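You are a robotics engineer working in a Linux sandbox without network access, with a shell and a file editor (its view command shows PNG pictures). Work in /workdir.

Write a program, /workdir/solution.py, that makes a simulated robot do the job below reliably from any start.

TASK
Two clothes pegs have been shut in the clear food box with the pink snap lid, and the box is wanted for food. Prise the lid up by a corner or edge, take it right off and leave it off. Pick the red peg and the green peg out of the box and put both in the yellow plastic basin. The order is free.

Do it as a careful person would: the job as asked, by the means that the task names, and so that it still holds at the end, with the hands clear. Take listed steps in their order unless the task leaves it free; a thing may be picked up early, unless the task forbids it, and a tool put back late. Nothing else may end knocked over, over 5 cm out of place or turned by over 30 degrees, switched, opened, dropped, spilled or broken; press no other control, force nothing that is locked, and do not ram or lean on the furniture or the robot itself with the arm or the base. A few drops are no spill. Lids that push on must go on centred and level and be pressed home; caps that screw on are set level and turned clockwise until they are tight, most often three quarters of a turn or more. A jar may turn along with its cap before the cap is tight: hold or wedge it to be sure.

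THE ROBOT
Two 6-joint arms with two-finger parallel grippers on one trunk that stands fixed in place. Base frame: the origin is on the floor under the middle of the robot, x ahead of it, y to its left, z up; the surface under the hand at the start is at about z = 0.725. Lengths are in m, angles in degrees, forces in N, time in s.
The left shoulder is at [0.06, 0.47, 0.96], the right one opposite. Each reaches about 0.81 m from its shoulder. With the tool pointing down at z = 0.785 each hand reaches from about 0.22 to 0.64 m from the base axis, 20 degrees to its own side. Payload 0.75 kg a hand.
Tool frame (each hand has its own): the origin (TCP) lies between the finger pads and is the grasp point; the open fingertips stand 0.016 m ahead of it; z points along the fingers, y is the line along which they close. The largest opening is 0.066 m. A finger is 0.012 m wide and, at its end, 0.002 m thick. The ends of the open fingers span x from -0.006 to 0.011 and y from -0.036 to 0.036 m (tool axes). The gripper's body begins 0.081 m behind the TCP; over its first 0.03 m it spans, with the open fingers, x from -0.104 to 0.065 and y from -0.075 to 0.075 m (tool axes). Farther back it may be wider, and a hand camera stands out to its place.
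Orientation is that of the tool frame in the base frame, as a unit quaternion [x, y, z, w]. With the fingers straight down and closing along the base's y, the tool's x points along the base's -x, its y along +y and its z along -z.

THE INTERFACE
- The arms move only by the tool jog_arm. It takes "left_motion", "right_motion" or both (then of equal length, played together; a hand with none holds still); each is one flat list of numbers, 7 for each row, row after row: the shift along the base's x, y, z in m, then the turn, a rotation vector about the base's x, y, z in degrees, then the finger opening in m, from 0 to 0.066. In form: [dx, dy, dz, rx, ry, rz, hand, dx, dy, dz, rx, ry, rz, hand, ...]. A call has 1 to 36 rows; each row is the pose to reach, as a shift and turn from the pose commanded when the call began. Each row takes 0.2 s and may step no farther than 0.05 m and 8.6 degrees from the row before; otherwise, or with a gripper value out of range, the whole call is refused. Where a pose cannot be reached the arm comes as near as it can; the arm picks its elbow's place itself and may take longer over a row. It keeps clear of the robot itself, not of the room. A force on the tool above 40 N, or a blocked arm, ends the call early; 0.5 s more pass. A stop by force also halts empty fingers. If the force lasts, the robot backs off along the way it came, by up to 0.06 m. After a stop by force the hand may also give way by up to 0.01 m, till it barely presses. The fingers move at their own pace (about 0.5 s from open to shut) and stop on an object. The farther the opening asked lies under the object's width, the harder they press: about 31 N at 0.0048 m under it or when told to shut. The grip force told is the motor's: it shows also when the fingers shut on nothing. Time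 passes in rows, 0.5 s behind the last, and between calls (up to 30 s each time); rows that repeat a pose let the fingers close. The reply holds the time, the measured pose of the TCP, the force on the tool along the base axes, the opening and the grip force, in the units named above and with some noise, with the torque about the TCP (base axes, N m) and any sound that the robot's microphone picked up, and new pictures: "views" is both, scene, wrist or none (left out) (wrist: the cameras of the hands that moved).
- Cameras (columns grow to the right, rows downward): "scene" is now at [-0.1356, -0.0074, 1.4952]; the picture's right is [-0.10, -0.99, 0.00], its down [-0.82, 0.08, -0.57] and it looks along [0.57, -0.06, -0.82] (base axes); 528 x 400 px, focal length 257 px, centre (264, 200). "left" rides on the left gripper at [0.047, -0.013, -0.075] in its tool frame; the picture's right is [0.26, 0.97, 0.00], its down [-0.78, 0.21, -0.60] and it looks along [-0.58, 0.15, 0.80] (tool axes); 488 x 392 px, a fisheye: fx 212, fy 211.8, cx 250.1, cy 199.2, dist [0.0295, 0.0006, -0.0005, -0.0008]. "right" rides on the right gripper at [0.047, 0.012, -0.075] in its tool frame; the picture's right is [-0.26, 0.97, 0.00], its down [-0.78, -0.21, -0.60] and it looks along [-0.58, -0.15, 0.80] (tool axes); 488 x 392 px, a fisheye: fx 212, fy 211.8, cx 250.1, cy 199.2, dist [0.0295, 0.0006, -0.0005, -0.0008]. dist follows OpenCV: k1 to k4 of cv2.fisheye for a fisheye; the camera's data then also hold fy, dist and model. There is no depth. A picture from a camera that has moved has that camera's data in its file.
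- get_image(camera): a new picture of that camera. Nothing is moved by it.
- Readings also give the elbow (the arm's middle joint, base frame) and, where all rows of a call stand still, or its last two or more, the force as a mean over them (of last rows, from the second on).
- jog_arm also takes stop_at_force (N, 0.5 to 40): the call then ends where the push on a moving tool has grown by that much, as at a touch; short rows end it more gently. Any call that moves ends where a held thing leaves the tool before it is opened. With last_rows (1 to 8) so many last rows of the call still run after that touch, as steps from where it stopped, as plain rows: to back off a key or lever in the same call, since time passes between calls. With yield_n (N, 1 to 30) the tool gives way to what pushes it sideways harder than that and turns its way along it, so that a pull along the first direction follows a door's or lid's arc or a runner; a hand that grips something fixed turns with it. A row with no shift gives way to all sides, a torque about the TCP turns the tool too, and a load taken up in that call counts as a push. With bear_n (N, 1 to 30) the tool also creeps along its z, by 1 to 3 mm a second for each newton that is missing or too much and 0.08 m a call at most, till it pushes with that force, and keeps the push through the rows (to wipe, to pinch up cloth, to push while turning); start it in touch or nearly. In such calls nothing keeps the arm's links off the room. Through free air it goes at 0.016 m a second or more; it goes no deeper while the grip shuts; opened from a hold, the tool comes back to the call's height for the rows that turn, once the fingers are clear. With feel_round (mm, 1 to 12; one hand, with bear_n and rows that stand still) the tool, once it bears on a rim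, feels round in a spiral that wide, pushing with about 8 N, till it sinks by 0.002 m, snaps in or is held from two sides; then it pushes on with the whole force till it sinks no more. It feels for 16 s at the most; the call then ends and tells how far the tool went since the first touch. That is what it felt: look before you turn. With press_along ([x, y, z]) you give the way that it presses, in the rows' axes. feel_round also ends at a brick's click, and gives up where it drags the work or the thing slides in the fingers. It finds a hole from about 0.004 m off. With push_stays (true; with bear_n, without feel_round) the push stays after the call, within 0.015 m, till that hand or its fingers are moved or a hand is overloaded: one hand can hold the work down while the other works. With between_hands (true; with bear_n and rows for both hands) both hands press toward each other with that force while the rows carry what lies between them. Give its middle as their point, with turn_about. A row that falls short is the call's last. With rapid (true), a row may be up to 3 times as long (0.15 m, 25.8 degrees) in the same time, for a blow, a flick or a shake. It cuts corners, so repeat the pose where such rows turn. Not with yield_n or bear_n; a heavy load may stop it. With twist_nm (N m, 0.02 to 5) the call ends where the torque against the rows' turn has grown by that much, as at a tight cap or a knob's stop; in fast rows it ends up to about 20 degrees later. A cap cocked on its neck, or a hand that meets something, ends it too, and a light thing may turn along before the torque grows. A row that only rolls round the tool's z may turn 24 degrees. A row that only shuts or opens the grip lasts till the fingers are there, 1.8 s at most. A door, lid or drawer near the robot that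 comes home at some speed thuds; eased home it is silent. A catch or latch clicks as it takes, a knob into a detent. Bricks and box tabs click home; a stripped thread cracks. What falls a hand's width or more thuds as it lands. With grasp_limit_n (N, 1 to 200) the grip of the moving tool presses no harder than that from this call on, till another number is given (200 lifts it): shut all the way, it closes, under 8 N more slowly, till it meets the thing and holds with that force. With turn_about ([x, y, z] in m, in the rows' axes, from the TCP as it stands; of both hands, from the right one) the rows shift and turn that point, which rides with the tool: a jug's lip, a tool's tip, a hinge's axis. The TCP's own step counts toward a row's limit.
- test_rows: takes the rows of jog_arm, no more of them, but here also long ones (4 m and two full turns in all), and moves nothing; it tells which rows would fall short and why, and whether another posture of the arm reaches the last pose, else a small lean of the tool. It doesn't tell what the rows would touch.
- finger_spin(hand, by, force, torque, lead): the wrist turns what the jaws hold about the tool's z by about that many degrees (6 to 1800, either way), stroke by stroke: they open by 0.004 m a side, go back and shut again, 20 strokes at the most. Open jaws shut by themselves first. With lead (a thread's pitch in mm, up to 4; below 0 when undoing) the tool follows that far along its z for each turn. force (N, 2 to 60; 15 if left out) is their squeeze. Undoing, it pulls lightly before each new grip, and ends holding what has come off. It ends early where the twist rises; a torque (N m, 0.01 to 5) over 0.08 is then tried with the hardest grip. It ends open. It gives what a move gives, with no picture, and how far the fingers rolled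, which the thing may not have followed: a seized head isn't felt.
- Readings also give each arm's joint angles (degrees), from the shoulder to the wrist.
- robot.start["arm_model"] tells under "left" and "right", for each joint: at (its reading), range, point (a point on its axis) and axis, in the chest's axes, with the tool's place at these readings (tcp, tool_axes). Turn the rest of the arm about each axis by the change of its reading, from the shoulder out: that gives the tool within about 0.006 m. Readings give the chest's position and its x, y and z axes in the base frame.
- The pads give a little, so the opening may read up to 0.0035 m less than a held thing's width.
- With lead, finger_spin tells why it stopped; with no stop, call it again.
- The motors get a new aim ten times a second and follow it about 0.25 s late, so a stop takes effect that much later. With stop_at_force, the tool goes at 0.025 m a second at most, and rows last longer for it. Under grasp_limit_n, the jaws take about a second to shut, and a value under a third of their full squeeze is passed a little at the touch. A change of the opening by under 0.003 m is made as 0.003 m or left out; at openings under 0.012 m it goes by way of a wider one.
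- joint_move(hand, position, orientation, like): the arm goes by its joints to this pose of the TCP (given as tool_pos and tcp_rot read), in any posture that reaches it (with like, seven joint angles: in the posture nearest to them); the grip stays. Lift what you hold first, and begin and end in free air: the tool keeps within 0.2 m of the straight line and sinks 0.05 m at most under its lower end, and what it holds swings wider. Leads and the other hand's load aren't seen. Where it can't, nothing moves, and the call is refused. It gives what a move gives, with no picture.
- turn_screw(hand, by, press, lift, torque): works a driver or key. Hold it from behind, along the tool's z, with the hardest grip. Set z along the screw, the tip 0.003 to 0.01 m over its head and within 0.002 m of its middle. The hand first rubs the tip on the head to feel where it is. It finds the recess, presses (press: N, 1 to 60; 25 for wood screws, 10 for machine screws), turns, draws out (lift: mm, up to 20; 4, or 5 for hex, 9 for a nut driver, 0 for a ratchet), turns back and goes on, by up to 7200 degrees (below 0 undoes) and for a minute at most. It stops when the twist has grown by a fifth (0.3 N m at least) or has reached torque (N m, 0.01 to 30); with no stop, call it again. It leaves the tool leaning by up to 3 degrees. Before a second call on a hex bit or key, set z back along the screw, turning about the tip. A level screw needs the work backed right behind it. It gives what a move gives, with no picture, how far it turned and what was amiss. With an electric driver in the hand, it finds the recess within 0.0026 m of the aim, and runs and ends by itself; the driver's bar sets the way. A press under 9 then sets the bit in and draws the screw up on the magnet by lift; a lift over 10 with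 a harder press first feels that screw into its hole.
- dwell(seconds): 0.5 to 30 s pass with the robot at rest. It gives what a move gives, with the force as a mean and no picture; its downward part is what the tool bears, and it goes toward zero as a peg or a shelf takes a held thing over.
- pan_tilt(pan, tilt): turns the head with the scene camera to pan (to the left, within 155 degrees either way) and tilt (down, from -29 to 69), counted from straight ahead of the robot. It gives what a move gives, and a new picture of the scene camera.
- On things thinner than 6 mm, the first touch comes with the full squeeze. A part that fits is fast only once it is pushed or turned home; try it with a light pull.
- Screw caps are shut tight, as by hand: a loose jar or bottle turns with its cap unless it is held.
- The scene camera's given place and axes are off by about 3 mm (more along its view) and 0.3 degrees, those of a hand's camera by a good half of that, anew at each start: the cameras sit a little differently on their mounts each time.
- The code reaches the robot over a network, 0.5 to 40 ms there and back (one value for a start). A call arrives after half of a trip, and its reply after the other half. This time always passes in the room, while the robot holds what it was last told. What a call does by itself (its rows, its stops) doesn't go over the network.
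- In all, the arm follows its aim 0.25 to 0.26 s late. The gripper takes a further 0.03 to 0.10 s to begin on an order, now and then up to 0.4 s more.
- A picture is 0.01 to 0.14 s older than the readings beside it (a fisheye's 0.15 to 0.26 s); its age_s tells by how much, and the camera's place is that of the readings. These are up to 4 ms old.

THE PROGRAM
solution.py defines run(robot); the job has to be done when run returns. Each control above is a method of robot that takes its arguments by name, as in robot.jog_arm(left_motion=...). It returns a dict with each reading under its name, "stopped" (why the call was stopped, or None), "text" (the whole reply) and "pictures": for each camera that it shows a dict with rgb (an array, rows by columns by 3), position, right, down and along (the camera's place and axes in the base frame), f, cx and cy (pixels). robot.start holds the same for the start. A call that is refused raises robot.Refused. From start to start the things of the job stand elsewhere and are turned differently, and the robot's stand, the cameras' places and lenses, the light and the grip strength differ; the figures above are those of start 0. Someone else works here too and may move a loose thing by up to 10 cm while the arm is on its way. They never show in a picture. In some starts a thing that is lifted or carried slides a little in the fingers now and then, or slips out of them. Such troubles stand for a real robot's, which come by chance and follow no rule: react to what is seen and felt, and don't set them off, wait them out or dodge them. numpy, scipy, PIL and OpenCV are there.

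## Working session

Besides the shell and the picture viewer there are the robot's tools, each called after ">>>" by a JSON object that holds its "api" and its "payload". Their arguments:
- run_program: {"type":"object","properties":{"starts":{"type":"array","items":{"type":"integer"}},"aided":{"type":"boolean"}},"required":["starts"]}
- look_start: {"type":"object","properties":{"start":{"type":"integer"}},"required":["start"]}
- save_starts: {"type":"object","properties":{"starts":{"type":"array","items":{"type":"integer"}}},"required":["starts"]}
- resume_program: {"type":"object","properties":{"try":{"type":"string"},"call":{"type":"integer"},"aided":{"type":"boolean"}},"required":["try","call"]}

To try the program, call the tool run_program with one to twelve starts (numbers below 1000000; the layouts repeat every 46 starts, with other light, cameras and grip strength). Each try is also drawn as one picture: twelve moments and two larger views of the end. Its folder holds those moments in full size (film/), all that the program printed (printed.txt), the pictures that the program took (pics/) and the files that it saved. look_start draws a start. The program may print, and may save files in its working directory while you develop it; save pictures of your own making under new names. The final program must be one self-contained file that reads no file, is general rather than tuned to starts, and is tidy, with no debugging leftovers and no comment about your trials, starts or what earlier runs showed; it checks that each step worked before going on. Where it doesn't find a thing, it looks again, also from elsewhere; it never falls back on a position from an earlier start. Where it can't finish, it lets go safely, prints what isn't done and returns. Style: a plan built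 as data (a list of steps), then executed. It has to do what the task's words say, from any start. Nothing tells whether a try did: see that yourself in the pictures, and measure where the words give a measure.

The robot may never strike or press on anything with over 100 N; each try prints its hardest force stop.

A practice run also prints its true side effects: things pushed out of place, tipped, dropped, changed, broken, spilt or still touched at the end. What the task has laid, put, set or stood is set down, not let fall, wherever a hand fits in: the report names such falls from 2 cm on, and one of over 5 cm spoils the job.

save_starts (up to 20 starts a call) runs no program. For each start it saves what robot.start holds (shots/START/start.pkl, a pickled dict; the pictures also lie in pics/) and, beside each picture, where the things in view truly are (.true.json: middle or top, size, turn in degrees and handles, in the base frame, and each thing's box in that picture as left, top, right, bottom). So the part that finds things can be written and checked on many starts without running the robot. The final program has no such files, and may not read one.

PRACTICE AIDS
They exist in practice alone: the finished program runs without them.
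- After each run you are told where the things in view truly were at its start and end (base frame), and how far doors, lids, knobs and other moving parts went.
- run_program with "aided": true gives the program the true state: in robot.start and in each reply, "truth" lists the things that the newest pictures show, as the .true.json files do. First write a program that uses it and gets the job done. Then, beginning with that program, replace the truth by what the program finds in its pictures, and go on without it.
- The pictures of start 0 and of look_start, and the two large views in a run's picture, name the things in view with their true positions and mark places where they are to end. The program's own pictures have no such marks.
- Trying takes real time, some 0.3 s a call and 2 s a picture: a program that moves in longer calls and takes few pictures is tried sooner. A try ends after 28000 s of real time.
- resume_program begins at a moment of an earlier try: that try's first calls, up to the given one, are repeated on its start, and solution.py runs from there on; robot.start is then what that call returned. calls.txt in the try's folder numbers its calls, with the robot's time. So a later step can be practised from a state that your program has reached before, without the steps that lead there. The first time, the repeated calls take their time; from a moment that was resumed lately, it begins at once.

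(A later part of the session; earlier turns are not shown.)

```bash
cd /workdir && ls dev && cat dev/f10.py && cat dev/wrap.py
```

```text
cam.py
col.py
e1.py
e10.py
e11.py
e12.py
e13.py
e2.py
e3.py
e4.py
e5.py
e6.py
e7.py
e8.py
e9.py
f1.py
f10.py
f2.py
f3.py
f4.py
f5.py
f6.py
f7.py
f8.py
f9.py
fing.py
kin0.py
last.sh
lib0.py
m0.png
m1.png
m2.png
m3.png
main.py
main_v1.py
mk.sh
mk2.sh
mk3.sh
mont.py
o.png
o2.png
ov.py
pr.sh
show.py
summ.py
t1.py
t10.py
t11.py
t12.py
t13.py
t14.py
t15.py
t16.py
t17.py
t18.py
t19.py
t2.py
t3.py
t4.py
t5.py
t6.py
t7.py
t8.py
t9.py
tips.py
tri.py
vis0.py
wrap.py
x0.py

def lower_tip(rotation, opening):
    return np.array([0.004, -np.sign(rotation[2, 1]) * opening / 2, 0.016])
def pad_pose(lid, place, rotation, opening):
    rotation = lid.rotation @ rotation
    return tool_pose(lid.at(place), rotation, lower_tip(rotation, opening))
BACK_PATH = [(-0.02, -0.12, 0.07), (0, -0.10, 0.01), (0, -0.086, -0.018), (0, -0.074, -0.018)]
def back_rotation(arm, lid):
    radial = bearing(lid.at(BACK_PATH[-1]) - arm.chain.shoulder) - lid.heading
    for pitch in (40, 36, 32, 28):
        for swing in (30, 20, 10, 0):
            z = aim(radial + swing, pitch)[:, 2]
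            rotation = frame(z, np.cross(z, [0, 1, 0]))
            if arm.can_reach(*(pad_pose(lid, place, rotation, 0.066) for place in BACK_PATH)):
                print('back', round(radial + swing), pitch)
                return rotation
def both(job, leads, n=4):
    job.call("jog_arm", **{f"{arm.side}_motion": np.ravel([[*(lead * (k + 1) / n), arm.opening] for k in range(n)]).tolist() for arm, lead in zip(job.arms, leads)})
def push(arm):
    r = arm.tool.position - arm.chain.shoulder
    return abs(np.cross(r, arm.read('wrist_force'))[2] + arm.read('torque')[2]) / r[0]
def state(job):
    T = job.robot.get_image(camera='left')['truth']
    return ' '.join(f"{t['name'][-3:]}{_mm(t['centre'])}{t['yaw']:.0f}/{t['tilt']}" for t in T if t['name'] in ('lid', 'food box')).replace(', ', ',') + ''.join(f" {a.side[0]}F{np.round(a.read('wrist_force')).astype(int).tolist()} H{push(a):.0f}" for a in job.arms).replace(', ', ',')
W = 0.036
def prise_lid(job):
    left, right = job.arms
    block = back_rotation(right, job.lid)
    if block is None: raise Setback('far')
    left.opening, right.opening = W, 0.066
    R0 = aim(-90, 8, 270)
    left.travel(pad_pose(job.lid, (0, 0.12, 0.06), R0, W))
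    right.travel(pad_pose(job.lid, BACK_PATH[0], block, 0.066))
    lid, far_view = (see_lid(arm, job.lid, HAND_SPREAD, 0.05) for arm in job.arms)
    right.reach(pad_pose(far_view, BACK_PATH[1], block, 0.066), tries=2, near=0.005)
    far_view = see_lid(right, far_view, CLOSE_SPREAD, 0.02)
    for place in BACK_PATH[2:]:
        right.reach(pad_pose(far_view, place, block, 0.066), tries=2, near=0.003, pace=0.012)
    left.reach(pad_pose(lid, (0, 0.10, 0.02), R0, W), tries=2, near=0.004)
    lid = see_lid(left, lid, HAND_SPREAD, 0.02)
    for place in ((0, 0.092, -0.011), (0, 0.077, -0.011), (0, 0.076, -0.003)):
        left.reach(pad_pose(lid, place, R0, W), tries=2, near=0.002, pace=0.012)
    tip = lower_tip(left.tool.rotation, W)
    def report(tag):
        seen = find(left.look(), LID, lid, HAND_SPREAD, 0.03)
        print(tag, job.heard('pop'), 'tip', _mm(lid.local(left.tool.at(tip))), seen and _mm(seen.local(left.tool.at(tip))), state(job))
    report('under')
    along = unit(lid.rotation[:, 1] * [1, 1, 0])
    total = [STILL, STILL]
    for _ in range(5):
        more = min(HH - push(left), 10)
        if more < 2: break
        leads = [left.chain.lead(left.angles, -more * along), right.chain.lead(right.angles, more * along)]
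        both(job, leads, 3); total = [a + b for a, b in zip(total, leads)]
    report('squeezed')
    for k in range(4):
        spin = turn(9 * lid.rotation[:, 0])
        left.reach(tool_pose(left.tool.at(tip), spin @ left.tool.rotation, tip), pace=0.01)
        report(f'lever {k}')
        if job.heard('pop'): break
    both(job, [-lead for lead in total])
    report('eased')
HH = 15
PLAN = [Step("find", survey, (), 1), Step("prise", prise_lid, (), 1)]


# ---- development logging
import pickle as _pickle, time as _time
np.set_printoptions(precision=3, suppress=True, linewidth=220)
_find, _call, _picture = find, Job.call, Job.picture
_state = dict(n=0, truth=None)
def _mm(v): return (np.asarray(v) * 1000).round().astype(int).tolist()
def find(picture, shape, guess, spread, within):
    t = _time.process_time(); pose = _find(picture, shape, guess, spread, within)
    _pickle.dump(dict(n=picture.n, shape=shape.name, guess=tuple(guess), spread=spread, within=within, pose=pose and tuple(pose)), open('finds.pkl', 'ab'))
    print(f"   FIND #{picture.n} {shape.name}", pose and (_mm(pose.position), rotvec_of(pose.rotation).round(1).tolist(), 'moved', _mm(pose.position - guess.position)), round(_time.process_time() - t, 1))
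    return pose
def _log_call(self, control, **a):
    try: _call(self, control, **a)
    finally:
        R = self.reply
        for side in ([a['hand']] if 'hand' in a else [k[:-7] for k in a if k.endswith('_motion')]):
            arm = self.left if side == 'left' else self.right
            m = a.get(side + '_motion')
            import inspect
            who = [f.function for f in inspect.stack()[2:7] if f.function not in ('jog', 'reach', 'carry_out', 'run', '<genexpr>')][:2]
            print(f"[{R['clock']}] {'<'.join(who)} {side[0]}", 'JM' if m is None else _mm(m[-7:-4]), '->', _mm(arm.tip), 'F', np.round(arm.read('wrist_force')).astype(int).tolist(), arm.read('opening'), 'q', arm.angles.round().astype(int).tolist() if m is None else '', R.get('heard') or '', R['stopped'] or '')
def _log_picture(self, control, name, **a):
    r = getattr(self.robot, control)(**a); p = Picture(r['pictures'][name], self.gains[name]); _state['n'] += 1; p.n = _state['n']
    side = name if name != 'scene' else 'left'
    _pickle.dump(dict(pic=r['pictures'][name], gains=self.gains[name], name=name, read={k: v for k, v in self.reply.items() if k not in ('pictures', 'text')}, truth=r.get('truth')), open(f'p{p.n:02d}.pkl', 'wb'))
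    T = r.get('truth') or []
    print(f"  PIC #{p.n} {name}", ' | '.join(f"{t['name'].split()[-1]} {_mm(t['centre'])} {t.get('yaw'):.0f} {t.get('tilt')}" for t in T if t['name'] in ('lid', 'food box', 'plastic basin', 'clothes peg')))
    return p
Job.call, Job.picture = _log_call, _log_picture
def peek(job, name='left', tag=''):
    r = job.robot.get_image(camera=name); T = r.get('truth') or []
    print(f"  PEEK {tag}", ' | '.join(f"{t['name'].split()[-1]} {_mm(t['centre'])} {t.get('yaw'):.0f} {t.get('tilt')}" for t in T if t['name'] in ('lid', 'food box')),
          *[f"{a.side[0]} {_mm(a.tip)} F {np.round(a.read('wrist_force')).astype(int).tolist()}" for a in job.arms])
import builtins as _b
def print(*a, **k):
    with open('log.txt', 'a') as f: _b.print(*a, file=f)
    if not str(a[0]).startswith(('[', '  ', 'PEEK')): _b.print(*a)
_MODEL = {'left': {'at': [44.19, 22.69, 0.0, 79.33, 0.0, 78.6, 44.02], 'range': [[-175.0, 175.0], [-104.0, 70.0], [0.0, 0.0], [2.0, 178.0], [-175.0, 175.0], [-105.0, 126.0], [-175.0, 175.0]], 'point': [[0.06, 0.47, -0.048], [0.06, 0.47, 0.0], [0.06, 0.47, 0.0], [0.1824, 0.351, 0.2538], [0.3226, 0.2147, 0.2122], [0.3927, 0.1465, 0.1913], [0.3919, 0.1473, 0.0866]], 'axis': [[0.0, 0.0, -1.0], [0.6971, 0.717, 0.0], [0.0, 0.0, 0.0], [0.6971, 0.717, 0.0], [-0.7013, 0.6818, 0.2082], [0.6971, 0.717, 0.0001], [0.0077, -0.0076, 0.9999]], 'slides': [False, False, False, False, False, False, False], 'tcp': [0.3913, 0.148, -0.0084], 'tool_axes': [[-1.0, 0.0022, 0.007], [0.0023, 1.0, 0.0076], [-0.0069, 0.0076, -0.9999]]}, 'right': {'at': [41.0, 9.61, 0.0, 89.81, 0.01, 81.16, 40.82], 'range': [[-175.0, 175.0], [-104.0, 70.0], [0.0, 0.0], [2.0, 178.0], [-175.0, 175.0], [-105.0, 126.0], [-175.0, 175.0]], 'point': [[0.06, -0.47, -0.0481], [0.06, -0.47, 0.0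], [0.06, -0.47, 0.0], [0.1421, -0.3986, 0.2858], [0.291, -0.2692, 0.2531], [0.3655, -0.2045, 0.2367], [0.3647, -0.2052, 0.132]], 'axis': [[0.0, 0.0, 1.0], [-0.656, 0.7548, 0.0], [0.0, 0.0, 0.0], [-0.656, 0.7548, 0.0], [0.7446, 0.6472, -0.1637], [-0.656, 0.7548, 0.0001], [-0.0078, -0.0066, -0.9999]], 'slides': [False, False, False, False, False, False, False], 'tcp': [0.364, -0.2058, 0.037], 'tool_axes': [[-1.0, -0.0021, 0.007], [-0.0022, 1.0, -0.0066], [-0.007, -0.0066, -1.0]]}}
_init = Job.__init__
def _resume_init(self, robot):
    if 'arm_model' not in robot.start:
        robot.start['arm_model'] = _MODEL
        robot.start.setdefault('chest position', [0, 0, 0.96]); robot.start.setdefault('chest axes', np.eye(3).tolist())
        robot.start['pictures'] = {n: robot.get_image(camera=n)['pictures'][n] for n in ('left', 'right', 'scene')}
    _init(self, robot)
Job.__init__ = _resume_init
```

```bash
cd /workdir && sed -n 1,520p dev/main.py
```

```text
"""Prise the lid off the food box and put the two clothes pegs in the basin.

The head camera tells roughly where things are.  Each contact is then aimed
with the camera of the hand that makes it, by fitting the outline of a model
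of the thing, so that the errors of that arm's readings cancel out.
Lengths are in metres, angles in degrees, forces in newtons.
"""

from collections import namedtuple

import cv2
import numpy as np
from scipy.ndimage import distance_transform_edt, map_coordinates
from scipy.optimize import least_squares
from scipy.spatial.transform import Rotation


class Setback(Exception):
    """A step did not work out; it may be tried again."""


# ------------------------------------------------------------------ geometry

UP = np.array([0.0, 0.0, 1.0])
LEVEL = np.eye(3)
STILL = np.zeros(6)  # a move is a shift followed by a rotation vector


def unit(vector):
    return np.asarray(vector, float) / np.linalg.norm(vector)


def turn(rotvec):
    return Rotation.from_rotvec(np.radians(rotvec)).as_matrix()


def rotvec_of(rotation):
    return np.degrees(Rotation.from_matrix(rotation).as_rotvec())


def bearing(vector):
    return np.degrees(np.arctan2(vector[1], vector[0]))


def elevation(vector):
    return np.degrees(np.arctan2(vector[2], np.hypot(vector[0], vector[1])))


def apart(a, b):
    """Distance on the table plane."""
    return np.hypot(a[0] - b[0], a[1] - b[1])


def frame(z, near_x):
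    z = unit(z)
    x = unit(near_x - z * (near_x @ z))
    return np.c_[x, np.cross(z, x), z]


def aim(heading, pitch, roll=0):
    """Tool orientation with the fingers `pitch` below the horizon; at roll 0 the camera is under them."""
    return turn(heading * UP) @ turn([0, 90 + pitch, 0]) @ turn(roll * UP)


class Pose(namedtuple("Pose", "position rotation")):
    def at(self, points):
        """Points of this frame in the base frame."""
        return self.position + np.asarray(points) @ self.rotation.T

    def local(self, points):
        return (np.asarray(points) - self.position) @ self.rotation

    def carry(self, pose):
        """A pose of this frame in the base frame."""
        return Pose(self.at(pose.position), self.rotation @ pose.rotation)

    def inverse(self):
        return Pose(self.local(np.zeros(3)), self.rotation.T)

    def moved(self, move):
        return Pose(self.position + move[:3], turn(move[3:]) @ self.rotation)

    def move_to(self, other):
        return np.r_[other.position - self.position, rotvec_of(other.rotation @ self.rotation.T)]

    @property
    def heading(self):
        return bearing(self.rotation[:, 0])

    def levelled(self):
        return Pose(self.position, turn(self.heading * UP))


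# -------------------------------------------------------------------- things

TABLE_Z = 0.725
BOX_FLOOR_Z = TABLE_Z + 0.039
LID_Z = TABLE_Z + 0.091
BASIN_DEPTH = 0.047
BASIN_RIM_Z = TABLE_Z + 0.051
PEG_HEIGHT = 0.010


def ring(half_x, half_y, z, power=2):
    """A superellipse: a circle, or with a higher power a rounded rectangle."""
    angles = np.linspace(0, 2 * np.pi, 48, endpoint=False)
    c, s = np.cos(angles), np.sin(angles)
    radius = (np.abs(c) ** power + np.abs(s) ** power) ** (-1 / power)
    return np.c_[half_x * radius * c, half_y * radius * s, np.full(len(c), z)]


def prism(corners, height):
    return np.array([(x, y, z) for x, y in corners for z in (-height / 2, height / 2)])


# A shape is a union of convex bodies.  `tint` picks its pixels from log(R/G) and log(B/G),
# `contrast` weighs R, G and B so that it stands out, and `headings` are the ways its
# x axis may lie against the long axis of its silhouette.
Shape = namedtuple("Shape", "name bodies tint contrast headings")

LID = Shape(
    "lid",
    [np.vstack([ring(0.0568, 0.0789, -0.0047, 5), ring(0.0573, 0.0794, 0.0034, 5),
                ring(0.0566, 0.0787, 0.0046, 5)])],
    lambda red, blue: (red > 0.1) & (red + blue > 0.25) & (blue > 0.17 * red),
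    (1, -2, 1), (-90,))
BASIN = Shape(
    "basin",
    [np.vstack([ring(0.07, 0.07, -0.001), ring(0.07, 0.07, -0.004), ring(0.044, 0.044, -0.05)])],
    lambda red, blue: (blue < -0.55) & (red > 0) & (red < 0.08 - 0.28 * blue),
    (0.5, 0.5, -1), (0,))
PEG_BODIES = [  # the nose points along x
    prism([(0.031, 0.0043), (0.031, -0.0043), (-0.002, -0.0066), (-0.002, 0.0066)], PEG_HEIGHT),
    prism([(-0.031, 0.0112), (-0.031, 0.0078), (-0.002, 0), (0.002, 0), (0, 0.0065)], PEG_HEIGHT),
    prism([(-0.031, -0.0112), (-0.031, -0.0078), (-0.002, 0), (0.002, 0), (0, -0.0065)], PEG_HEIGHT)]
PEGS = {
    "red": Shape("red peg", PEG_BODIES,
                 lambda red, blue: (red > 0.58) & (blue < 0.15 * red) & (blue > -0.5 * red),
                 (1, -1.3, 0.3), (0, 180)),
    "green": Shape("green peg", PEG_BODIES,
                   lambda red, blue: (red < -0.2) & (blue < 0.4 * red),
                   (-1, 1, 0), (0, 180))}


# -------------------------------------------------------------------- vision

# Corners of one finger in the tool frame, with its pad at y = 0.
FINGER = np.array([
    (0.0085, 0, 0.016), (-0.001, 0, 0.016), (0.0085, 0.002, 0.016), (0.022, 0, -0.04),
    (-0.015, 0, -0.06), (0.028, 0, -0.058), (0.022, 0.018, -0.035), (-0.015, 0.018, -0.035),
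    (0.028, 0.03, -0.058), (0.028, 0.03, -0.045)])


def disc(radius):
    return cv2.getStructuringElement(cv2.MORPH_ELLIPSE, (2 * radius + 1, 2 * radius + 1))


def white_balance(rgb):
    """Channel gains that make the bright surfaces of a picture grey."""
    pixels = rgb.reshape(-1, 3).astype(float) + 1
    bright = pixels[pixels[:, 1] >= np.percentile(pixels[:, 1], 70)]
    return np.median(bright[:, 1:2] / bright, axis=0)


class Picture:
    def __init__(self, data, gains):
        self.origin = np.array(data["position"])
        self.axes = np.c_[data["right"], data["down"], data["along"]]
        self.focal = np.array([data["f"], data.get("fy", data["f"])])
        self.centre = np.array([data["cx"], data["cy"]]) - 0.5
        self.fisheye = [*data["dist"][::-1], 1] if data.get("model") == "fisheye" else None
        self.rgb = (data["rgb"] * gains).astype(np.float32)
        smooth = cv2.GaussianBlur(self.rgb, (0, 0), 0.8) + 5
        self.red, self.blue = (np.log(smooth[..., k] / smooth[..., 1]) for k in (0, 2))
        self.brightness = smooth.max(axis=2)
        rows, columns = np.indices(self.red.shape)
        self.hidden = np.ones(self.red.shape, bool)
        self.hidden[4:-4, 4:-4] = False
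        if self.fisheye:
            self.hidden |= np.hypot(columns - self.centre[0], rows - self.centre[1]) > 238

    def project(self, points):
        local = (np.atleast_2d(points) - self.origin) @ self.axes
        off_axis = np.hypot(local[:, 0], local[:, 1]) + 1e-12
        angle = np.arctan2(off_axis, local[:, 2])
        radius = angle * np.polyval(self.fisheye, angle ** 2) if self.fisheye else np.tan(angle)
        return self.centre + self.focal * local[:, :2] * (radius / off_axis)[:, None]

    def rays(self, pixels):
        flat = (np.atleast_2d(pixels) - self.centre) / self.focal
        radius = np.hypot(flat[:, 0], flat[:, 1]) + 1e-12
        angle = np.arctan(radius)
        for _ in range(8 if self.fisheye else 0):
            angle = radius / np.polyval(self.fisheye, angle ** 2)
        return np.c_[flat * (np.sin(angle) / radius)[:, None], np.cos(angle)] @ self.axes.T

    def on_level(self, pixels, z):
        """Where the rays of these pixels come down to the height z."""
        rays = self.rays(pixels)
        return self.origin + rays * ((z - self.origin[2]) / np.minimum(rays[:, 2], -0.05))[:, None]

    def silhouette(self, bodies):
        mask = np.zeros(self.red.shape, np.uint8)
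        for points in bodies:
            cv2.fillConvexPoly(mask, cv2.convexHull(self.project(points).round().astype(np.int32)), 1)
        return mask

    def hide_fingers(self, tool, opening):
        blend = np.linspace(0, 1, 6)[:, None, None, None]
        finger = (FINGER[:, None] * blend + FINGER[None] * (1 - blend)).reshape(-1, 3) + [0, opening / 2, 0]
        mask = self.silhouette([tool.at(finger * [1, side, 1]) for side in (-1, 1)])
        self.hidden |= cv2.dilate(mask, disc(5)) > 0

    def blobs(self, shape, least=6):
        """Connected patches of the shape's colour, as masks, the largest first."""
        mask = (shape.tint(self.red, self.blue) & (self.brightness > 35)).astype(np.uint8)
        count, labels = cv2.connectedComponents(cv2.morphologyEx(mask, cv2.MORPH_CLOSE, disc(2)))
        sizes = np.bincount(labels[mask > 0], minlength=count)
        return [labels == k for k in np.argsort(-sizes)[:8] if k and sizes[k] >= least]

    def outline(self, shape, blob):
        """Points on the free edge of a blob, to a fraction of a pixel."""
        contours = cv2.findContours(blob.astype(np.uint8), cv2.RETR_EXTERNAL, cv2.CHAIN_APPROX_NONE)[0]
        contour = max(contours, key=len)[:, 0]
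        tangent = np.roll(contour, -3, axis=0) - np.roll(contour, 3, axis=0)
        normal = tangent[:, ::-1] * [-1, 1] / (np.linalg.norm(tangent, axis=1, keepdims=True) + 1e-9)
        offsets = np.arange(-3.5, 3.6, 0.25)
        probes = contour[:, None] + normal[:, None] * offsets[None, :, None]
        profile = map_coordinates(self.rgb @ np.float32(shape.contrast), [probes[..., 1], probes[..., 0]],
                                  order=1, mode="nearest")
        inner, outer = profile[:, :10].mean(axis=1), profile[:, -5:].mean(axis=1)
        share = np.clip((profile - outer[:, None]) / np.maximum(inner - outer, 1)[:, None], 0, 1)
        edge = contour + normal * (offsets[0] + 0.25 * (share.sum(axis=1) - 0.5))[:, None]
        return edge[(inner - outer > 15) & ~self.hidden[contour[:, 1], contour[:, 0]]]


def angle_outside(origin, rays, body):
    """How far each ray passes outside a convex body, in radians (negative inside)."""
    corners = body - origin
    corners /= np.linalg.norm(corners, axis=1, keepdims=True)
    view = frame(corners.mean(axis=0), np.array([0.3, 0.5, 0.8]))
    flat = corners @ view
    hull = corners[cv2.convexHull(np.float32(1000 * flat[:, :2] / flat[:, 2:]), returnPoints=False)[:, 0]]
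    normals = np.cross(hull, np.roll(hull, -1, axis=0))
    normals /= np.linalg.norm(normals, axis=1, keepdims=True) + 1e-12
    return (rays @ (normals * -np.sign(normals @ view[:, 2])[:, None]).T).max(axis=1)


def fit_outline(picture, shape, edge, guess, spread):
    """The pose near `guess` (by `spread`: millimetres and degrees) whose outline follows `edge`."""
    rays = picture.rays(edge)

    def posed(change):
        return Pose(guess.position + change[:3] / 1000, turn(change[3:]) @ guess.rotation)

    def misfit(change, tolerance):
        pose = posed(change)
        gaps = np.min([angle_outside(picture.origin, rays, pose.at(body)) for body in shape.bodies], axis=0)
        gaps = (gaps * picture.focal[0] + 0.3) / tolerance
        return np.r_[0.5 * tolerance * np.sign(gaps) * np.sqrt(np.log1p(gaps ** 2)), change / spread]

    change = np.zeros(6)
    for tolerance in (20, 4, 1):
        change = least_squares(misfit, change, args=(tolerance,), max_nfev=20, ftol=1e-4).x
    return posed(change)


def blob_poses(picture, shape, blob, z):
    """Level poses at the height z that lie along a blob."""
    points = picture.on_level(np.argwhere(blob)[:, ::-1], z)
    middle = points.mean(axis=0)
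    long_axis = np.linalg.eigh(np.cov((points - middle)[:, :2].T))[1][:, 1]
    heading = bearing(long_axis) % 180
    return [Pose(middle, turn((heading + offset) * UP)) for offset in shape.headings]


def find(picture, shape, guess, spread, within):
    """The pose of the shape if the picture shows it within that distance of the guess, else None."""
    best, best_match = None, 0.6
    shown = ~picture.hidden
    expected = picture.silhouette([guess.at(body) for body in shape.bodies]) > 0
    blobs = picture.blobs(shape, least=max(6, (expected & shown).sum() // 12))
    for blob in blobs[:4]:
        edge = picture.outline(shape, blob)
        if len(edge) < 20:
            continue
        guesses = [guess] if (blob & expected).any() else []
        guesses += [pose for pose in blob_poses(picture, shape, blob, guess.position[2])
                    if apart(pose.position, guess.position) < within]
        for start in guesses:
            pose = fit_outline(picture, shape, edge, start, np.array(spread, float))
            model = picture.silhouette([pose.at(body) for body in shape.bodies]) > 0
            seen = blob | (model & np.any(blobs, axis=0))
            match = (model & seen & shown).sum() / max(((model | seen) & shown).sum(), 1)
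            if match > best_match and np.linalg.norm(pose.position - guess.position) < within:
                best, best_match = pose, match
            if best_match > 0.9:
                return best
    return best


class TableMap:
    """How far each place within the arms' reach is from anything that is not bare table."""

    CELL = 0.005

    def __init__(self, picture, beside):
        xs, ys = np.arange(0.15, 0.9, self.CELL), np.arange(-0.7, 1.0, self.CELL)
        self.corner = np.array([xs[0], ys[0]])
        self.points = np.stack(np.broadcast_arrays(xs[:, None], ys[None], TABLE_Z), axis=-1)
        pixels = picture.project(self.points.reshape(-1, 3)).T[::-1]
        look = np.stack([map_coordinates(layer, pixels, order=1, cval=9).reshape(len(xs), len(ys))
                         for layer in (picture.red, picture.blue, np.log(picture.brightness))], axis=-1)
        distance = np.linalg.norm(self.points[..., :2] - beside[:2], axis=-1)
        around = (distance > 0.17) & (distance < 0.26) & (self.points[..., 0] > beside[0] - 0.1)
        odd = look - np.median(look[around], axis=0)
        bare = (np.abs(odd[..., :2]) < [0.07, 0.1]).all(axis=-1) & (odd[..., 2] > -0.3) & (odd[..., 2] < 0.5)
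        labels = cv2.connectedComponents(cv2.morphologyEx(bare.astype(np.uint8), cv2.MORPH_OPEN, disc(1)))[1]
        table = bare & (np.bincount(labels[around], minlength=labels.max() + 1) > 30)[labels]
        self.room = distance_transform_edt(np.pad(table, 1))[1:-1, 1:-1] * self.CELL

    def room_at(self, points):
        cells = (np.atleast_2d(points)[:, :2] - self.corner) / self.CELL
        return map_coordinates(self.room, cells.T, order=1)


# ---------------------------------------------------------------------- arms

TIP = np.array([0.003, 0.0, 0.016])  # midway between the fingertips, in the tool frame
CLEAR_Z = LID_Z + 0.13  # at this height a hand in any orientation clears the things of the job


class Chain:
    """Joint model of one arm: turret, shoulder, elbow and a roll-pitch-roll wrist."""

    JOINTS = [0, 1, 3, 4, 5, 6]
    STIFFNESS = np.array([250, 180, 330, 400, 400, 400])  # N m per radian
    # By friction the first three joints trail their commands: so far turning back, so far turning on.
    PLAY = np.array([[-0.15, -2.25, -0.65], [0.15, -0.2, 0.05]])

    def __init__(self, start, side):
        model = start["arm_model"][side]
        chest = Pose(np.array(start["chest position"]), np.array(start["chest axes"]).T)
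        self.zero, self.limits = (np.array(model[key])[self.JOINTS] for key in ("at", "range"))
        self.points = chest.at(np.array(model["point"])[self.JOINTS])
        self.axes = [unit(chest.rotation @ model["axis"][k]) for k in self.JOINTS]
        self.tool = Pose(chest.at(model["tcp"]), turn(rotvec_of(chest.rotation @ np.array(model["tool_axes"]).T)))
        self.shoulder, elbow, wrist = self.points[[1, 2, 4]]
        self.upper, self.fore = elbow - self.shoulder, wrist - elbow
        self.hand_length = np.linalg.norm(self.tool.position - wrist)

    def displacement(self, angles):
        moved = Pose(np.zeros(3), LEVEL)
        for angle, zero, point, axis in zip(angles, self.zero, self.points, self.axes):
            spin = turn((angle - zero) * axis)
            moved = Pose(moved.at(point - spin @ point), moved.rotation @ spin)
        return moved

    def pose(self, angles):
        return self.displacement(angles).carry(self.tool)

    def arm_angles(self, tool):
        """Angles of the first three joints, which bring the wrist to its place."""
        span = tool.at([0, 0, -self.hand_length]) - self.shoulder
        length, upper, fore = (np.linalg.norm(v) for v in (span, self.upper, self.fore))
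        lift, dip = (np.degrees(np.arccos(np.clip((a * a + length * length - b * b) / (2 * a * length), -1, 1)))
                     for a, b in ((upper, fore), (fore, upper)))
        return self.zero[:3] + [(bearing(span) - bearing(self.upper + self.fore)) * self.axes[0][2],
                                elevation(self.upper) - elevation(span) - lift,
                                lift + dip - elevation(self.upper) + elevation(self.fore)]

    def posture(self, tool):
        """Joint angles for a tool pose, or None if it lies near a limit or a singularity."""
        length = np.linalg.norm(tool.at([0, 0, -self.hand_length]) - self.shoulder)
        if not 0.15 < length < np.linalg.norm(self.upper) + np.linalg.norm(self.fore) - 0.012:
            return None
        arm = self.arm_angles(tool)
        straight, carried = self.pose([*arm, 0, 0, 0]).rotation, self.displacement(arm).rotation
        forearm = frame(straight[:, 2], carried @ self.axes[2])
        wrist = forearm.T @ tool.rotation @ straight.T @ forearm
        angles = np.r_[arm, np.degrees([
            np.arctan2(wrist[0, 2], -wrist[1, 2]) * np.sign(carried @ self.axes[3] @ forearm[:, 2]),
            np.arccos(np.clip(wrist[2, 2], -1, 1)),
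            np.arctan2(wrist[2, 0], wrist[2, 1]) * np.sign(self.axes[5] @ self.tool.rotation[:, 2])])]
        margin = np.minimum(angles - self.limits[:, 0], self.limits[:, 1] - angles)
        return angles if (margin > [5, 2, 5, 8, 5, 15]).all() and angles[4] > 15 else None

    def swung(self, tool, change):
        """Where a tool pose goes when the first three joints turn by so much."""
        angles = self.arm_angles(tool)
        return self.displacement(angles + change).carry(self.displacement(angles).inverse().carry(tool))

    def lead(self, angles, force):
        """The move by which the command must lead the soft arm to push with its fingertips."""
        now = self.pose(angles)
        levers = np.array([self.pose(angles + nudge).at(TIP) - now.at(TIP) for nudge in 0.01 * np.eye(6)])
        return now.move_to(self.pose(angles + np.degrees(levers @ force / np.radians(0.01) / self.STIFFNESS)))


def tool_pose(point, rotation, tip=TIP):
    return Pose(np.asarray(point) - rotation @ tip, rotation)


class Arm:
    def __init__(self, job, side):
        self.job, self.side = job, side
        self.chain = Chain(job.robot.start, side)
        self.opening = self.read("opening")
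        self.play = Chain.PLAY.mean(axis=0)
        self.load = None
        outward = np.sign(self.chain.shoulder[1])
        self.rest = self.chain.shoulder + [0.26, 0.1 * outward, 0.03]

    def read(self, name):
        return self.job.reply[f"{self.side}_{name}"]

    @property
    def tool(self):
        return Pose(np.array(self.read("tool_pos")), Rotation.from_quat(self.read("tcp_rot")).as_matrix())

    @property
    def tip(self):
        return self.tool.at(TIP)

    @property
    def angles(self):
        return np.array(self.read("joint angles"))[Chain.JOINTS]

    def can_reach(self, *tools):
        return all(self.chain.posture(tool) is not None for tool in tools)

    def command(self, control, aimed, **arguments):
        """Make a call that aims the first three joints at these angles, and note how far they trail."""
        self.job.call(control, **arguments)
        self.play = np.clip(aimed - self.chain.arm_angles(self.tool), *Chain.PLAY)

    def jog(self, move, pace=0.035, hold=0):
        """Shift and turn the command, after taking up the play of the joints that have to reverse."""
        start, end = self.tool, self.tool.moved(move)
        change = self.chain.arm_angles(end) - self.chain.arm_angles(start)
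        play = np.select([change < -0.12, change > 0.12], Chain.PLAY, self.play)
        first, last = (start.move_to(self.chain.swung(tool, play - self.play)) for tool in (start, end))
        count = int(min(32, 1 + max(np.linalg.norm(move[:3]) / pace, np.linalg.norm(move[3:]) / 7)))
        rows = [[*row, self.opening] for row in [*np.linspace(first, last, count + 1), *[last] * hold]]
        self.command("jog_arm", self.chain.arm_angles(end) + play, **{f"{self.side}_motion": np.ravel(rows).tolist()})

    def reach(self, tool, tries=1, near=0.0015, **style):
        """Command what is missing to the pose, again and again: the soft joints stop short of a command."""
        for _ in range(tries):
            self.jog(self.tool.move_to(tool), **style)
            if np.linalg.norm(tool.at(TIP) - self.tip) < near:
                break

    def slide(self, shift, **style):
        self.reach(Pose(self.tool.position + shift, self.tool.rotation), **style)

    def press(self, force):
        """Push on what the fingertips touch; returns the move that ends the push."""
        lead = self.chain.lead(self.angles, force)
        self.jog(lead, pace=0.005)
        return -lead

    def sink(self, tool, overrun=0.012):
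        """Lower the hand over a pose until it touches down; tells how far above the pose it stopped."""
        while self.tip[2] > tool.at(TIP)[2] - overrun:
            before = self.tip[2]
            self.reach(Pose(tool.position + (before - 0.005 - tool.at(TIP)[2]) * UP, tool.rotation))
            if before - self.tip[2] < 0.0015:
                break
        return self.tip[2] - tool.at(TIP)[2]

    def overhead(self, tool):
        """A pose at the clear height over this one, drawn in as far as the arm's length asks."""
        inward = unit((self.chain.shoulder - tool.position) * [1, 1, 0])
        raised = tool.position + max(0, CLEAR_Z - tool.position[2]) * UP
        poses = [Pose(raised + draw * inward, tool.rotation) for draw in np.arange(0, 0.13, 0.02)]
        return next((pose for pose in poses if self.can_reach(pose)), poses[0])

    def travel(self, tool):
        """Go to a pose in free air by way of the clear height."""
        if self.tool.position[2] < CLEAR_Z - 0.03:
            self.reach(self.overhead(self.tool))
        high = self.overhead(tool)
        posture = self.chain.posture(high)
        if posture is None:
            raise Setback(f"the {self.side} arm does not reach there")
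        self.command("joint_move", posture[:3], hand=self.side, position=high.position.tolist(),
                     orientation=Rotation.from_matrix(high.rotation).as_quat().tolist(),
                     like=np.insert(posture, 2, 0).tolist())
        self.reach(tool, tries=2, near=0.008)

    def park(self):
        if apart(self.tool.position, self.rest) > 0.05:
            self.travel(Pose(self.rest, aim(0, 90)))

    def grip(self, opening):
        self.opening = opening
        self.jog(STILL, hold=2)

    def holds(self, least, most):
        return self.opening == 0 and least < self.read("opening") < most

    def upright(self, point, headings, most_lean):
        """The most upright orientation with one of these headings in which the fingertips reach a point."""
        across = unit(np.cross(point - self.chain.shoulder, UP))
        for lean in range(0, most_lean + 1, 3):
            for heading in headings:
                rotation = turn(lean * across) @ aim(heading, 90)
                if self.can_reach(*(tool_pose(point + rise * UP - back * rotation[:, 2], rotation)
                                    for rise, back in ((-0.02, 0), (0.02, 0.1)))):
                    return rotation
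        return None

    def look(self):
        self.jog(STILL)
        picture = self.job.picture("get_image", self.side, camera=self.side)
        picture.hide_fingers(self.tool, self.read("opening"))
        return picture
```

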